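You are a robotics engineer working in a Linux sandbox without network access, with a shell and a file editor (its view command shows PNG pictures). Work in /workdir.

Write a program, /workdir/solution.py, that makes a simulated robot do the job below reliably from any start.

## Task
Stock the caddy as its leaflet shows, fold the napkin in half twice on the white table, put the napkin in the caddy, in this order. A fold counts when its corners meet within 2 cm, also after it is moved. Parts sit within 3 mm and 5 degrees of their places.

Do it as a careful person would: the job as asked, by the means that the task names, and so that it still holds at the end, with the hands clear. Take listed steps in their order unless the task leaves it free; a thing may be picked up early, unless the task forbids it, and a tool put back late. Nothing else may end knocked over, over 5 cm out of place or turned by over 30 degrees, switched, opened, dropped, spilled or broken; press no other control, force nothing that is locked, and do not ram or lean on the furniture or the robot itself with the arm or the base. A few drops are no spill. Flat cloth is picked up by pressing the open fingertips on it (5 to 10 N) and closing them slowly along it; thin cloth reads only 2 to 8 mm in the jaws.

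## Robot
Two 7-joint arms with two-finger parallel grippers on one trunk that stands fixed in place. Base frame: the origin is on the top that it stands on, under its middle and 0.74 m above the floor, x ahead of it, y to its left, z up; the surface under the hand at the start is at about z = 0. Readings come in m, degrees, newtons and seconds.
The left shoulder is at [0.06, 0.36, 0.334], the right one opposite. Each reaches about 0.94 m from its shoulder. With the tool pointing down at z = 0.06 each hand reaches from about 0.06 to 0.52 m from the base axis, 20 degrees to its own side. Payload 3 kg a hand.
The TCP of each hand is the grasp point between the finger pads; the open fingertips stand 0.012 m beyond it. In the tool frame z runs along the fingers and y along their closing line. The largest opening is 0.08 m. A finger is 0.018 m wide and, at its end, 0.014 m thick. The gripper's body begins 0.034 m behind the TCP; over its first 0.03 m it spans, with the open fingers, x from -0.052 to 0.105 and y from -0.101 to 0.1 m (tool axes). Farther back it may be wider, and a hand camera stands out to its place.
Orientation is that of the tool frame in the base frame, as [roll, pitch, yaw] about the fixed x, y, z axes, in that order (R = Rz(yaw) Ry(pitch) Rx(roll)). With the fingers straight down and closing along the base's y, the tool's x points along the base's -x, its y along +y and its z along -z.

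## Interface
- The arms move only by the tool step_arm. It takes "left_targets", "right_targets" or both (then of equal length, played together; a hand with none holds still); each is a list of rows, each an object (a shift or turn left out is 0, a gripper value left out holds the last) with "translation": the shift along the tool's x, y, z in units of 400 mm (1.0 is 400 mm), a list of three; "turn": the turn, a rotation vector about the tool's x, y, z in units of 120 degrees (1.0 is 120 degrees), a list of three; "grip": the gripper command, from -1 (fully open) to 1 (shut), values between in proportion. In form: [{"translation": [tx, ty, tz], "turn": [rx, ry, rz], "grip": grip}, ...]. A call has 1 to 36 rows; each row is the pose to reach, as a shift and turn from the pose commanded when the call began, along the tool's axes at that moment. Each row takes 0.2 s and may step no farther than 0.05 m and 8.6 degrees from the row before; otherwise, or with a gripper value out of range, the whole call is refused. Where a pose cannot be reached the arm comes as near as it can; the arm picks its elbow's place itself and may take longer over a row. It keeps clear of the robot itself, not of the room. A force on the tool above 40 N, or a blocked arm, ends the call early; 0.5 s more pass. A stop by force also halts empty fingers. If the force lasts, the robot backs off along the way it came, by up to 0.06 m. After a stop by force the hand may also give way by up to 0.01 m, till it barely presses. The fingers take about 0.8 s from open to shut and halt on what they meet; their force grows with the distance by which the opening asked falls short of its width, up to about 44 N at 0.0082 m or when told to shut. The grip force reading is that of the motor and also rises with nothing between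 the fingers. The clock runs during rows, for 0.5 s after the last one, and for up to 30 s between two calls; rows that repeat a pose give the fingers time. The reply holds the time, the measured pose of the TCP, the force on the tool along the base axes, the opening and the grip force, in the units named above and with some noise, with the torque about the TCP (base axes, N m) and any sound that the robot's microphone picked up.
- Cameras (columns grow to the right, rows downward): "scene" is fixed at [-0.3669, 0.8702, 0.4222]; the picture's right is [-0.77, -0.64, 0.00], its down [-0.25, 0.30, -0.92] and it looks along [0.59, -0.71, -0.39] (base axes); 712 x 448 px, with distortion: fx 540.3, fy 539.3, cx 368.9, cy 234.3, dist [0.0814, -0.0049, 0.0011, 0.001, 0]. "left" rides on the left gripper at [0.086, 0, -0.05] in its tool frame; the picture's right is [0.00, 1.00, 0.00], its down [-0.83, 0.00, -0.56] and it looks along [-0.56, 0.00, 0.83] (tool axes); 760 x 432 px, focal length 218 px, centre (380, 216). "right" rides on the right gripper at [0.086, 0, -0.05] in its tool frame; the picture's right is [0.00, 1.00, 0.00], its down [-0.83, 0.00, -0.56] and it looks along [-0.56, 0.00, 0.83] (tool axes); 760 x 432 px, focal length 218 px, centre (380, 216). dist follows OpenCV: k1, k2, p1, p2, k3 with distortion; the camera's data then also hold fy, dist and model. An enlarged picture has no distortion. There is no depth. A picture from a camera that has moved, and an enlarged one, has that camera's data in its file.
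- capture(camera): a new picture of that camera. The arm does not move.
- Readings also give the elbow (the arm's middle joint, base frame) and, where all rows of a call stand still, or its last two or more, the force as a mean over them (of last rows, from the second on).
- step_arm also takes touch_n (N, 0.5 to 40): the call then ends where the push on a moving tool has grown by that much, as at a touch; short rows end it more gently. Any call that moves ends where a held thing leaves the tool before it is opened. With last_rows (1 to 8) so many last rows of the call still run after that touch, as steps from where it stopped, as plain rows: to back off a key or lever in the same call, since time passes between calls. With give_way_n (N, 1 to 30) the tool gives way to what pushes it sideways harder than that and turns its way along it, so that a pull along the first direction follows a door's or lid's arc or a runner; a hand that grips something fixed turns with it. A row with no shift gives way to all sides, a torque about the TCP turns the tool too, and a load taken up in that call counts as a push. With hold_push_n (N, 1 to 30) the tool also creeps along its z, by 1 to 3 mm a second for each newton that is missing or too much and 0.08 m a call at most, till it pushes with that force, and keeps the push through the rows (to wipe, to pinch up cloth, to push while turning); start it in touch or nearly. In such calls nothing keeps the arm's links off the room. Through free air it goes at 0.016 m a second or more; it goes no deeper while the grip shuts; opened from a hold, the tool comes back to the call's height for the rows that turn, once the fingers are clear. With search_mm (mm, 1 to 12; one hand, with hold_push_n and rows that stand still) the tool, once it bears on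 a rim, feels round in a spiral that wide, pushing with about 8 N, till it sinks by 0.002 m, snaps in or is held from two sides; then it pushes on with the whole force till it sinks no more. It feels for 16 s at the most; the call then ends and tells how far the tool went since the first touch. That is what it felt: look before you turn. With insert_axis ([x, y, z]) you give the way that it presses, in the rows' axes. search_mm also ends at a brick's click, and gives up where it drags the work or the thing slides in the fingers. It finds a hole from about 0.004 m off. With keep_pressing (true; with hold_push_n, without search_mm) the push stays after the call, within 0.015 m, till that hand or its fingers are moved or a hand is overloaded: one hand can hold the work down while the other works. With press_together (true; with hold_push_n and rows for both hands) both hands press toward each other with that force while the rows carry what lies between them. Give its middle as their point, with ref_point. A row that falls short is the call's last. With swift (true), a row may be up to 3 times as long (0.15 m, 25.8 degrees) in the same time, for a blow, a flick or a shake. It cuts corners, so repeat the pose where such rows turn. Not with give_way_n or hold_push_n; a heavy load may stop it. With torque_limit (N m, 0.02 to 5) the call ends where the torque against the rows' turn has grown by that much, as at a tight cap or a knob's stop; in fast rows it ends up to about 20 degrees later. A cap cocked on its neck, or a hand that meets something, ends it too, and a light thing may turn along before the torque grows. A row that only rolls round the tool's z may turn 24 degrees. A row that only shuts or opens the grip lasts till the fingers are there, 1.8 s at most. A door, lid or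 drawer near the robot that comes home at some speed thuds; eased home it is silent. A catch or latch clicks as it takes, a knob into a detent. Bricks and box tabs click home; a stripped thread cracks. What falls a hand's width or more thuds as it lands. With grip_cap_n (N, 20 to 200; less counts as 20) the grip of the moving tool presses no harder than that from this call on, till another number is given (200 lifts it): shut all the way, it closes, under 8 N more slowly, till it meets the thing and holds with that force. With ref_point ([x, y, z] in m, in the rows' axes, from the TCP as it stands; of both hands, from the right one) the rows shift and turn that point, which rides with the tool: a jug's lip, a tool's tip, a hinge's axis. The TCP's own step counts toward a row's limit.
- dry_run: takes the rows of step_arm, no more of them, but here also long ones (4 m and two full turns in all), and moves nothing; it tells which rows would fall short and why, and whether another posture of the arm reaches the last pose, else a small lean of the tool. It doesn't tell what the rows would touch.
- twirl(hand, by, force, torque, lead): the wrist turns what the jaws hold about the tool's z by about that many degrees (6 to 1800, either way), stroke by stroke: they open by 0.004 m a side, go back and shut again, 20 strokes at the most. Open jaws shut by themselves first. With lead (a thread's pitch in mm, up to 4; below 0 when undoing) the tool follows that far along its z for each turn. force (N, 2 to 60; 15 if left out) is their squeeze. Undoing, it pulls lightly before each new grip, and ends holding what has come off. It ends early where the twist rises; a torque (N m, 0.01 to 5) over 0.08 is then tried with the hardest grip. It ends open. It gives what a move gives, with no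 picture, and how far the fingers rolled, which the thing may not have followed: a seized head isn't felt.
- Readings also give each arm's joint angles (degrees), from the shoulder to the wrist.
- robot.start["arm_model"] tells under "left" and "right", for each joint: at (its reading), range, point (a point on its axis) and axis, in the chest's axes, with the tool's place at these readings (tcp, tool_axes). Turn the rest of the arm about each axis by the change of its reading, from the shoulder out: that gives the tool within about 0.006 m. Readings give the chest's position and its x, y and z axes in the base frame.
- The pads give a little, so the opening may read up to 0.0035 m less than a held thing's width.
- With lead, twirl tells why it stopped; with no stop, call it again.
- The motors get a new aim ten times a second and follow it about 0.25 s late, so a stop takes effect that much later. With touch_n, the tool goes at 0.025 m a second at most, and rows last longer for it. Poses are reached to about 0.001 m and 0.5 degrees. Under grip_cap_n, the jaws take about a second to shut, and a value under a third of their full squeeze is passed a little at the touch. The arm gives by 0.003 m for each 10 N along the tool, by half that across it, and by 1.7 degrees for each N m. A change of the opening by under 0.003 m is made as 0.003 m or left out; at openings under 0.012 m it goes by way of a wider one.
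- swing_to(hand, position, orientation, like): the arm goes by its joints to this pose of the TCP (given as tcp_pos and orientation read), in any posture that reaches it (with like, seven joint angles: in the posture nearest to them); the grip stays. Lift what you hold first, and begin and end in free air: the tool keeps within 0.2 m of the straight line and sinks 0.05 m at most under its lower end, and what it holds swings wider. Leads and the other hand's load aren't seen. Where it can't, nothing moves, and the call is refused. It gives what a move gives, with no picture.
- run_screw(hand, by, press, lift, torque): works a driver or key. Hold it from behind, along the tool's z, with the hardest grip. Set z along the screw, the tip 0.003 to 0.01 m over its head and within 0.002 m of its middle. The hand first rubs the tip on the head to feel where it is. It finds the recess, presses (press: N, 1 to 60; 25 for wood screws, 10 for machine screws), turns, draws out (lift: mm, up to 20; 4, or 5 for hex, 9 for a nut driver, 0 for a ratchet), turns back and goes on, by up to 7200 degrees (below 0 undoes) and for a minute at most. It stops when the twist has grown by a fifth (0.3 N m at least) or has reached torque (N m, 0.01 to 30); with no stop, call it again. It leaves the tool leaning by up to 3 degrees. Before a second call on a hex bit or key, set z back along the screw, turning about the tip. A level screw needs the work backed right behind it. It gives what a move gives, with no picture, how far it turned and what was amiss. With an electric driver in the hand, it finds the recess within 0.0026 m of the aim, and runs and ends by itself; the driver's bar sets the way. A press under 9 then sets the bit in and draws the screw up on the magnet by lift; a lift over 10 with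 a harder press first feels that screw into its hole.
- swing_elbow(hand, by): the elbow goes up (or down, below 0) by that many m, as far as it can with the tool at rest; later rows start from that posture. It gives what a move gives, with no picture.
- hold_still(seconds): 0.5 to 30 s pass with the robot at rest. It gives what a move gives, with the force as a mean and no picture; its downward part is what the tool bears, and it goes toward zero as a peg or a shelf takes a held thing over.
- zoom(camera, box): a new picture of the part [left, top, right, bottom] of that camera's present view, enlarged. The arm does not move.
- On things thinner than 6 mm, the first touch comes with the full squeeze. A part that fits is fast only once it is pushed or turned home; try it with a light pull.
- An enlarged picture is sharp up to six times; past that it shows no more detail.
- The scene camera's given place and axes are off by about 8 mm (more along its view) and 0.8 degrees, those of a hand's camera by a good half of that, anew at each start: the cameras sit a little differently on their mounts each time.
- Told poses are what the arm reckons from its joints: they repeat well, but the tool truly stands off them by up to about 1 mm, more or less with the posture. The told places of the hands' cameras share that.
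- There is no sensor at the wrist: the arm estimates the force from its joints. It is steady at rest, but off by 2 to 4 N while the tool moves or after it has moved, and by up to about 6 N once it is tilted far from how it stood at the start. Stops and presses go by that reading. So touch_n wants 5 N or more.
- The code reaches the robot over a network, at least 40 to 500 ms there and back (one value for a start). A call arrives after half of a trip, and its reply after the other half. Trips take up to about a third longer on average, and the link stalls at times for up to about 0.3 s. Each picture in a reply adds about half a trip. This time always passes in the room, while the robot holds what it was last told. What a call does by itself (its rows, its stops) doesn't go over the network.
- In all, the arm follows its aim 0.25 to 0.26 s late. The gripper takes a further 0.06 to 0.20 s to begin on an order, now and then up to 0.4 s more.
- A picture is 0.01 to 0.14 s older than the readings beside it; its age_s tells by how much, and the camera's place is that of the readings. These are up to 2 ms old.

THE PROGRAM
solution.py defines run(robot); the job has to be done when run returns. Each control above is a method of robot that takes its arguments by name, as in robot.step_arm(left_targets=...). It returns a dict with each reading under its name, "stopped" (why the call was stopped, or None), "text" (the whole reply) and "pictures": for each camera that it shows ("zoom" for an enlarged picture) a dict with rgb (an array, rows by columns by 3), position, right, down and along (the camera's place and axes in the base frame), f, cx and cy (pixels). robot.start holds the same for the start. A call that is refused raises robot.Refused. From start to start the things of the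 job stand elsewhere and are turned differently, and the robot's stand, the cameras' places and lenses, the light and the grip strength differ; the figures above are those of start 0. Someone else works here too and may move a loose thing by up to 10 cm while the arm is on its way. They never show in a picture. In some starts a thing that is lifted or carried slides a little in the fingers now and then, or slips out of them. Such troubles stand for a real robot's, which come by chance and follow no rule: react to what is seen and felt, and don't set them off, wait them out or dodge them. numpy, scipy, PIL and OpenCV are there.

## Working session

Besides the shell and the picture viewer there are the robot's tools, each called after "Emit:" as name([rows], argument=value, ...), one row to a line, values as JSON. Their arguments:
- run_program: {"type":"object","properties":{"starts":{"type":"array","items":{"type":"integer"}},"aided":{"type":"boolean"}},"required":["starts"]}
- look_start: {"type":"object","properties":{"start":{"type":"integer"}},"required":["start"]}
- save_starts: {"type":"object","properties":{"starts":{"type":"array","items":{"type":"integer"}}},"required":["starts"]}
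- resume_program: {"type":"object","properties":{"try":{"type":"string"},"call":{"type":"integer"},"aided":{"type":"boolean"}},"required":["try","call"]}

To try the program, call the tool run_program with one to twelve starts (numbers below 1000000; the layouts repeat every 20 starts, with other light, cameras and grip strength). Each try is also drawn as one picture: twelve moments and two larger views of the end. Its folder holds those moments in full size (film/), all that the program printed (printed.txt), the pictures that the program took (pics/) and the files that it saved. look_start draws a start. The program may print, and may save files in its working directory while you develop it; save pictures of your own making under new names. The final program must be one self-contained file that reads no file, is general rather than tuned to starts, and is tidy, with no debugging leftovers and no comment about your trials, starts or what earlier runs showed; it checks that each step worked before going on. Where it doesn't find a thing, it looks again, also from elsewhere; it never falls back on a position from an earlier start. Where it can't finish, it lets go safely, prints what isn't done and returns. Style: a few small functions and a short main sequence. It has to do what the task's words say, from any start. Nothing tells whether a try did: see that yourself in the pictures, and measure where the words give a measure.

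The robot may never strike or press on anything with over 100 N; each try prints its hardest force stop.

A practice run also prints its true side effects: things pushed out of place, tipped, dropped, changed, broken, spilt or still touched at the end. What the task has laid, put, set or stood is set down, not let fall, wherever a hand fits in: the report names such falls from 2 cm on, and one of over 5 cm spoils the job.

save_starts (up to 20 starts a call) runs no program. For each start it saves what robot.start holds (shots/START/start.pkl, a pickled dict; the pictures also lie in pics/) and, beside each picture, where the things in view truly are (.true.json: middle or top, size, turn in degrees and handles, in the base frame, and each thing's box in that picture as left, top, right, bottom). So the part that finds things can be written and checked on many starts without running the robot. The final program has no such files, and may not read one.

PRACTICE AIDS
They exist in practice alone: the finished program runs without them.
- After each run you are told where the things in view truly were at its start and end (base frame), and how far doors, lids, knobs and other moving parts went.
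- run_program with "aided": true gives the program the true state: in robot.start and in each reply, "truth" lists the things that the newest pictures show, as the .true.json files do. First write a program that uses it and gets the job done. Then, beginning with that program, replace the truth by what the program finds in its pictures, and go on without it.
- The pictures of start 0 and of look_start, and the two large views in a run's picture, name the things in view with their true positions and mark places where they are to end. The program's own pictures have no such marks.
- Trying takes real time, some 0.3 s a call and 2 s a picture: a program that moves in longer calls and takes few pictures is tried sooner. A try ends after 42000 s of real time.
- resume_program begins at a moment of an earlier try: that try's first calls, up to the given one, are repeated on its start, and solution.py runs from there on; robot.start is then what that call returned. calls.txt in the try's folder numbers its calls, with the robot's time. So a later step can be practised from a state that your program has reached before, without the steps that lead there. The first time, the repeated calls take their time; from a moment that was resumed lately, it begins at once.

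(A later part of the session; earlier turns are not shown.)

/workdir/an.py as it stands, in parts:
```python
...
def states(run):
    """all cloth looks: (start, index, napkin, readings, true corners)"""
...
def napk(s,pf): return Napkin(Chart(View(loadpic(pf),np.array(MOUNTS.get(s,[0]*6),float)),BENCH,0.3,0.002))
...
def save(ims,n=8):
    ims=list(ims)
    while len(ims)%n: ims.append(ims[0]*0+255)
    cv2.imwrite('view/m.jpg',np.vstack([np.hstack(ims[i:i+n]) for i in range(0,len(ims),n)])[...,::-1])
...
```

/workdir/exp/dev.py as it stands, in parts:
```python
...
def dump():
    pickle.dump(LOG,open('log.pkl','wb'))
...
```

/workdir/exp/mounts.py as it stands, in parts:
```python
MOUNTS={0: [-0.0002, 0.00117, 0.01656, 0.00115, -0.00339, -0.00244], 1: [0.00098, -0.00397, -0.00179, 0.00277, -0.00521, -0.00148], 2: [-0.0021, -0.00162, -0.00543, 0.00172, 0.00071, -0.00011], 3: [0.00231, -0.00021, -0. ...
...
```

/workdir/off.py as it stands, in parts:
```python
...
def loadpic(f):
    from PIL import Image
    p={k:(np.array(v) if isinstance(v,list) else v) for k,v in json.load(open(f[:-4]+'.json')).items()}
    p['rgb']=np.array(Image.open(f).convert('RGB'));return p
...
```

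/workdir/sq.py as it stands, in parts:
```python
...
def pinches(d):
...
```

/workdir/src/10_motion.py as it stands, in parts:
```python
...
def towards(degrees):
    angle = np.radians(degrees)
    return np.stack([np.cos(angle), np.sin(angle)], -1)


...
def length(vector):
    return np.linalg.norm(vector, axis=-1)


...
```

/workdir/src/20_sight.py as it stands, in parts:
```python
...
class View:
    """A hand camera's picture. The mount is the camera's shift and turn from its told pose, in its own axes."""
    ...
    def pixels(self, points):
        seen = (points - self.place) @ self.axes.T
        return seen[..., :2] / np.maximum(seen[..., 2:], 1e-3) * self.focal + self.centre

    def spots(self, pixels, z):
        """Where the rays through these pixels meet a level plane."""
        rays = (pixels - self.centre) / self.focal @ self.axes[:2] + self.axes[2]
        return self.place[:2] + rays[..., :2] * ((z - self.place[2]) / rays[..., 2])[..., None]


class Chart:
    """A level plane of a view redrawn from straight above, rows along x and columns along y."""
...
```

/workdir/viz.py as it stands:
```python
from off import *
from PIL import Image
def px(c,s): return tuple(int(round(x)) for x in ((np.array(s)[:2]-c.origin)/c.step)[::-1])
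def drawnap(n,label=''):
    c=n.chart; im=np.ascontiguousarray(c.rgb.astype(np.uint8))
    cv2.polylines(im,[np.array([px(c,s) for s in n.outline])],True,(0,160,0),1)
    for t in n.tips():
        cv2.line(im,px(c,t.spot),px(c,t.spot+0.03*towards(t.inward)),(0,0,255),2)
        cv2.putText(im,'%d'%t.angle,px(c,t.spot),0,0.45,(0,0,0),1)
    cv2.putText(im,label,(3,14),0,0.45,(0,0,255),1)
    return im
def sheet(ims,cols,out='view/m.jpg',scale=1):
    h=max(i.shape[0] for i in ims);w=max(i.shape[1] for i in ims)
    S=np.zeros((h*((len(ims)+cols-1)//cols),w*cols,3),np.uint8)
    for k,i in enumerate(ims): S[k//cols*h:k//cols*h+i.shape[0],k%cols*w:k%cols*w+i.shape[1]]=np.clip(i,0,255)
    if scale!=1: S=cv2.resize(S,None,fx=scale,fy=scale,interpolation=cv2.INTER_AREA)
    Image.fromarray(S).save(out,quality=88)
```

```bash
cd /workdir; cat u5.py; cat u2.py; cat dry.py
```

```text
from an import *
S=states(sys.argv[1]); rows=[]
for spec in sys.argv[2:]:
    st,ci=map(int,spec.split(':')); ims=[]
    d=f'runs/{sys.argv[1]}_start{st}'
    M=[m for m in pickle.load(open(d+'/meta.pkl','rb')) if m[1]!='survey']; P=pinches(d)
    for s,j,k,pf,now,c in S:
        if s!=st: continue
        if k!='spread': break
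        v=View(loadpic(pf),np.array(MOUNTS.get(s,[0]*6),float)); ch=Chart(v,c[ci,:2],0.06,0.002,0.06/80)
        im=np.ascontiguousarray(ch.rgb.astype(np.uint8))
        for i,h,g,gap in P:
            if M[j][0]<=i<M[j+1][0]:
                a=towards(g.yaw+90)*0.0315
                for e in(-1,1):
                    b=np.array([px(ch,g.spot+e*a+x*towards(g.yaw)+y*towards(g.yaw+90)) for x,y in((.009,.007),(.009,-.007),(-.009,-.007),(-.009,.007))]); cv2.polylines(im,[b],True,(0,200,0),1)
        q=v.spots(v.pixels(c[ci]),0.002); cv2.circle(im,px(ch,q),2,(0,0,255),-1)
        cv2.putText(im,f'{s}/{j} c{ci} z{c[ci,2]*1000:.0f}',(3,12),0,0.45,(0,0,0),1); ims.append(im)
    ims=ims[-12:]
    while len(ims)%12: ims.append(ims[0]*0+255)
    rows+=ims
save(rows,12)
from an import *
# last spread picture before each fold 1
S=states(sys.argv[1]); ims=[]
for i,(s,j,k,pf,now,c) in enumerate(S):
    if k=='hang1':
        s,j,k,pf,now,c=S[i-1]; c2=S[i+1][5]
        v=View(loadpic(pf),np.array(MOUNTS.get(s,[0]*6),float)); ch=Chart(v,c[:,:2].mean(0),0.24,0.002,0.001)
        im=np.ascontiguousarray(ch.rgb.astype(np.uint8))
        for n,q in enumerate(c):
            q2=v.spots(v.pixels(q),0.002); cv2.circle(im,px(ch,q2),2,(0,0,255),-1); cv2.putText(im,f'{n}:{q[2]*1000:.0f}',px(ch,q2),0,0.5,(0,0,255),1)
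        g={f'{a}{b}':int(1000*length(c2[a]-c2[b])) for a in range(4) for b in range(a+1,4) if length(c2[a]-c2[b])<0.12}
        cv2.putText(im,f'{s}/{j} {g}',(3,16),0,0.6,(0,150,0),2); ims.append(im)
save(ims[:16],4)
from off import *
import off
class Fake(Arms):
    def __init__(s): s.links=LK; s.now={'left_ft_force':np.zeros(3),'right_ft_force':np.zeros(3)}; s.P={}; s.failed_spots=[]
    def pose(s,h): return s.P[h]
    def call(s,*a,**k): pass
    def rows(s,*a,**k): pass
    def gap(s,h): return 0.002
    def swing(s,h,p): p=LK[h].unwound(p); s.P[h]=p; s.now[h+'_joint angles']=LK[h].easy_posture(p)
    def travel(s,routes,speed=0.2,ease=1,gap=None,**o):
        lines=[[s.P[h],*map(LK[h].unwound,r)] for h,r in routes.items()]
        T=dict(zip(routes,between(lines,speed,ease)))
        if 'touch_n' in o and len(T)==2:
            k=1+sum(length(l.spot-r.spot)<s.taut for l,r in zip(T['left'],T['right'])); T={h:t[:k] for h,t in T.items()}
        for h,t in T.items():
            q=s.now[h+'_joint angles']; ok=LK[h].follows(q,t); m=99;e=-9
            for p in t:
                q=LK[h].solve(q,p); lo,hi=LK[h].model['range'].T; m=min(m,*(q-lo),*(hi-q)); e=max(e,SIDE[h]*(LK[h].forward(q)[3][3][1]-LK[h].shoulder[1]))
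            s.now[h+'_joint angles']=q; s.P[h]=t[-1]; print(f"{h[0]}{'' if ok else '!!'}{m:.0f}/{e*100:.0f}",end=' ')
        return {'stopped':None}
```

```bash
cd /workdir && cat an.py off.py sub.py && ls runs | tail -15 && python3 u2.py 108
```

```text
from sq import *
import sys,os
class Fake(Arms):
    def __init__(s,now):
        s.now=now; s.links=LK; s.failed_spots=[]; s.mount=np.zeros(6)
def states(run):
    """all cloth looks: (start, index, napkin, readings, true corners)"""
    f=f'view/states_{run}.pkl'
    if not os.path.exists(f):
        out=[]
        for d in sorted(glob.glob(f'runs/{run}_*')):
            if not os.path.exists(d+'/meta.pkl'): continue
            L=pickle.load(open(d+'/log.pkl','rb')); M=pickle.load(open(d+'/meta.pkl','rb')); s=int(d.split('start')[1])
            for j,(m,(k,p,pf,tr)) in enumerate([x for x in zip(M,metas(d)) if x[1][0]!='survey']):
                t=[t for t in tr or [] if t['name']=='napkin']
                now={a:b for a,b in L[m[0]-1][2].items() if a!='truth'}
                out.append((s,j,k,pf,now,np.array(t[0]['own_corners']) if t else None))
        pickle.dump(out,open(f,'wb'))
    return pickle.load(open(f,'rb'))
def napk(s,pf): return Napkin(Chart(View(loadpic(pf),np.array(MOUNTS.get(s,[0]*6),float)),BENCH,0.3,0.002))
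def pic(n,c,label,gs=(),tips=False,size=240,crop=None):
    im=np.ascontiguousarray(n.chart.rgb.astype(np.uint8))
    for g in gs: drawg(im,n.chart,g,(0,200,0))
    if tips:
        for t in n.tips(): cv2.putText(im,'%.2f'%t.merit,px(n.chart,t.spot+0.02*towards(t.inward+180)),0,0.45,(0,0,0),1)
    if c is not None:
        for i,q in enumerate(c): cv2.circle(im,px(n.chart,q),3,(0,0,255),-1); cv2.putText(im,str(i),px(n.chart,q),0,0.55,(0,0,255),2)
    cv2.putText(im,label,(3,im.shape[0]-8),0,0.6,(0,90,0),2)
    return cv2.resize(im,(size,size),interpolation=cv2.INTER_AREA)
def save(ims,n=8):
    ims=list(ims)
    while len(ims)%n: ims.append(ims[0]*0+255)
    cv2.imwrite('view/m.jpg',np.vstack([np.hstack(ims[i:i+n]) for i in range(0,len(ims),n)])[...,::-1])
if __name__=='__main__':
    ims=[]
    for s,j,k,pf,now,c in states(sys.argv[1]):
        a=Fake(now)
        if a.gap('left')<0.01 and length(a.pose('left').spot-ANCHOR)<0.01:
            n=napk(s,pf); ims.append(pic(n,c,f'{s}/{j}',[next_corner(a,n)],True))
    print(len(ims)); lo=int(sys.argv[2]); save(ims[lo:lo+56])
import glob,pickle,json,sys,time
for f in sorted(glob.glob('src/[0-8]*.py')): exec(compile(open(f).read(),f,'exec'))
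np.set_printoptions(precision=2,suppress=True,linewidth=200)
START=pickle.load(open('shots/0/start.pkl','rb'))
LK={h:Linkage(h,START) for h in SIDE}
def loadpic(f):
    from PIL import Image
    p={k:(np.array(v) if isinstance(v,list) else v) for k,v in json.load(open(f[:-4]+'.json')).items()}
    p['rgb']=np.array(Image.open(f).convert('RGB'));return p
def metas(d):
    fs={int(f.split('/')[-1].split('_')[0]):f for f in glob.glob(d+'/pics/*.png')}
    L=pickle.load(open(d+'/log.pkl','rb')); pics=[i+1 for i,l in enumerate(L) if l[0] in('zoom','capture')]
    fs=dict(zip(pics,[fs[k] for k in sorted(fs) if k][-len(pics):]))
    return [(kind,part,fs[n],tr) for n,kind,part,tr in pickle.load(open(d+'/meta.pkl','rb'))]
exec(open('exp/mounts.py').read())
def vu(p): return np.round(1000*(np.array(p)[...,:2]-BENCH)@BENCH_AXES.T).astype(int).tolist()

# parse MOUNT lines of newer runs
import re
for _f in glob.glob('runs/*/printed.txt'):
    _m=re.search(r'MOUNT (\[.*?\])',open(_f).read()); _s=int(_f.split('start')[1].split('/')[0])
    if _m and _s>=20: MOUNTS[_s]=eval(_m.group(1))
def sub(f,a,b):
    s=open(f).read(); assert s.count(a)==1,(f,a,s.count(a)); open(f,'w').write(s.replace(a,b))
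def subf(f,name,new):
    import re
    s=open(f).read(); a=s.index('def '+name+'('); m=re.search(r'\n\n\n(?=\S)',s[a:]); b=a+m.start() if m else len(s)
    open(f,'w').write(s[:a]+new.strip('\n')+(s[b:] if m else '\n'))
105_start62
106_start62
107_start62
108_start66
108_start67
108_start68
108_start69
108_start70
108_start71
108_start72
108_start73
108_start74
108_start75
108_start76
108_start77
```

View /workdir/view/m.jpg

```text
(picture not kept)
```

```bash
cd /workdir && cat sq.py | head -40; ls runs | awk -F_ '{print $1}' | uniq | tr '\n' ' '; ls runs/094_start40/pics | head -3
cat > u6.py <<'E'
from an import *
# every corner that a pad came near: picture + measures
out=[]
for run in sys.argv[1].split(','):
  S=states(run)
  for st in sorted({s[0] for s in S}):
    d=f'runs/{run}_start{st}'
    M=[m for m in pickle.load(open(d+'/meta.pkl','rb')) if m[1]!='survey']; P=pinches(d)
    for s,j,k,pf,now,c in S:
        if s!=st or k!='spread' or j+1>=len(M) or c is None: continue
        for i,h,g,gap in P:
            if not M[j][0]<=i<M[j+1][0]: continue
            try: n=napk(s,pf)
            except Trouble: continue
            pads=[g.spot+e*towards(g.yaw+90)*0.0315 for e in(-1,1)]
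            D=np.array([length(c[:,:2]-p) for p in pads]).min(0); ci=D.argmin()
            if D[ci]>0.05: continue
            tips=n.tips(); t=min(tips,key=lambda t:length(t.spot-c[ci,:2])) if tips else None
            v=View(loadpic(pf),np.array(MOUNTS.get(s,[0]*6),float)); ch=Chart(v,c[ci,:2],0.06,0.002,0.06/80)
            im=np.ascontiguousarray(ch.rgb.astype(np.uint8))
            for p in pads:
                b=np.array([px(ch,p+x*towards(g.yaw)+y*towards(g.yaw+90)) for x,y in((.009,.007),(.009,-.007),(-.009,-.007),(-.009,.007))]); cv2.polylines(im,[b],True,(0,200,0),1)
            q=v.spots(v.pixels(c[ci]),0.002); cv2.circle(im,px(ch,q),2,(0,0,255),-1)
            cv2.putText(im,f'{s}/{j} c{ci} z{c[ci,2]*1000:.0f} d{D[ci]*1000:.0f}',(3,12),0,0.42,(0,0,0),1)
            if t: cv2.putText(im,f'm{t.merit:.2f} {1000*length(t.spot-c[ci,:2]):.0f}',(3,155),0,0.45,(0,0,200),1)
            out.append((run,s,j,ci,c[ci,2],D[ci],t.merit if t else -1,im))
pickle.dump(out,open('view/u6.pkl','wb')); print(len(out))
odd=sorted([o for o in out if o[3]%2],key=lambda o:o[6]); print(len(odd))
save([o[-1] for o in odd][:96],12)
E
python3 u6.py 108
```

```text
from viz import *
def seq(d,kinds=None,sel=slice(None),reach=0.3,step=0.002,mid=(0.38,-0.135)):
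    ims=[]
    for k,p,f,tr in [m for m in metas(d) if m[0]!='survey' and (kinds is None or m[0] in kinds)][sel]:
        v=View(loadpic(f),np.zeros(6)); c=Chart(v,mid,reach,0.002,step)
        im=np.ascontiguousarray(c.rgb.astype(np.uint8))
        for t in [t for t in tr or [] if t['name']=='napkin']:
            for i,q in enumerate(t['own_corners']):
                cv2.circle(im,px(c,q),3,(0,0,255),1); cv2.putText(im,str(i),px(c,q),0,0.45,(0,0,255),1)
        cv2.putText(im,d.split('_')[-1]+' '+f.split('/')[-1][:3]+' '+k,(3,12),0,0.4,(0,255,0),1); ims.append(im)
    return ims
def drawg(im,c,g,col):
    if g is None: return
    a,b=towards(g.yaw+90)*0.03,towards(g.yaw+180)*0.025
    cv2.line(im,px(c,g.spot-a),px(c,g.spot+a),col,5); cv2.line(im,px(c,g.spot),px(c,g.spot+b),col,2)
def napof(d,i,s=None):
    k,p,f,tr=[m for m in metas(d) if m[0]!='survey'][i]
    return Napkin(Chart(View(loadpic(f),np.array(MOUNTS.get(int(d.split('start')[1]),[0]*6),float)),BENCH,0.3,0.002))
def pinches(d):
    L=pickle.load(open(d+'/log.pkl','rb')); out=[]
    for i,(n,kw,now) in enumerate(L):
        if n=='step_arm' and kw.get('hold_push_n')==8:
            b=L[i-1][2]
            for h in SIDE:
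                if h+'_targets' in kw:
                    yaw=(Rotation.from_euler('xyz',b[h+'_orientation'],degrees=True)*FLIP).as_euler('xyz',degrees=True)[2]
                    out.append((i,h,Pose(*b[h+'_tcp_pos'],yaw),now[h+'_finger_gap']))
    return out
def story(d,kinds=('spread','fold1','fold2','carry'),reach=0.28,step=0.002,mid=(0.36,-0.135)):
    M=[m for m in pickle.load(open(d+'/meta.pkl','rb'))]; ms=[(a[0],)+b for a,b in zip(M,metas(d)) if b[0] in kinds]; P=pinches(d); ims=[]
    for j,(n,k,p,f,tr) in enumerate(ms):
        c=Chart(View(loadpic(f),np.array(MOUNTS.get(int(d.split('start')[1]),[0]*6),float)),mid,reach,0.002,step)
        im=np.ascontiguousarray(c.rgb.astype(np.uint8)); nx=ms[j+1][0] if j+1<len(ms) else 1e9
        for i,h,g,gap in P:
            if n<=i<nx:
                a=towards(g.yaw+90)*0.03; cv2.line(im,px(c,g.spot-a),px(c,g.spot+a),(0,200,0) if gap>0.0011 else (0,0,0),3)
        for t in [t for t in tr or [] if t['name']=='napkin']:
            for i,q in enumerate(t['own_corners']):
                cv2.circle(im,px(c,q),3,(0,0,255),-1); cv2.putText(im,str(i),px(c,q),0,0.55,(0,0,255),2)
        cv2.putText(im,d.split('start')[-1]+' '+k,(3,16),0,0.6,(0,0,0),2); ims.append(im)
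002 003 004 005 006 007 008 009 010 011 012 013 014 015 016 017 018 019 020 021 022 023 024 025 026 027 028 029 030 031 032 033 034 035 036 037 038 039 040 041 042 043 044 045 046 047 048 049 050 051 052 053 054 055 056 057 058 059 060 061 062 063 064 065 066 067 068 069 070 071 072 073 074 075 076 077 078 079 080 081 082 083 084 085 086 087 088 089 090 091 092 093 094 095 096 097 098 099 100 101 102 103 104 105 106 107 108 159
87ls: cannot access 'runs/094_start40/pics': No such file or directory
```

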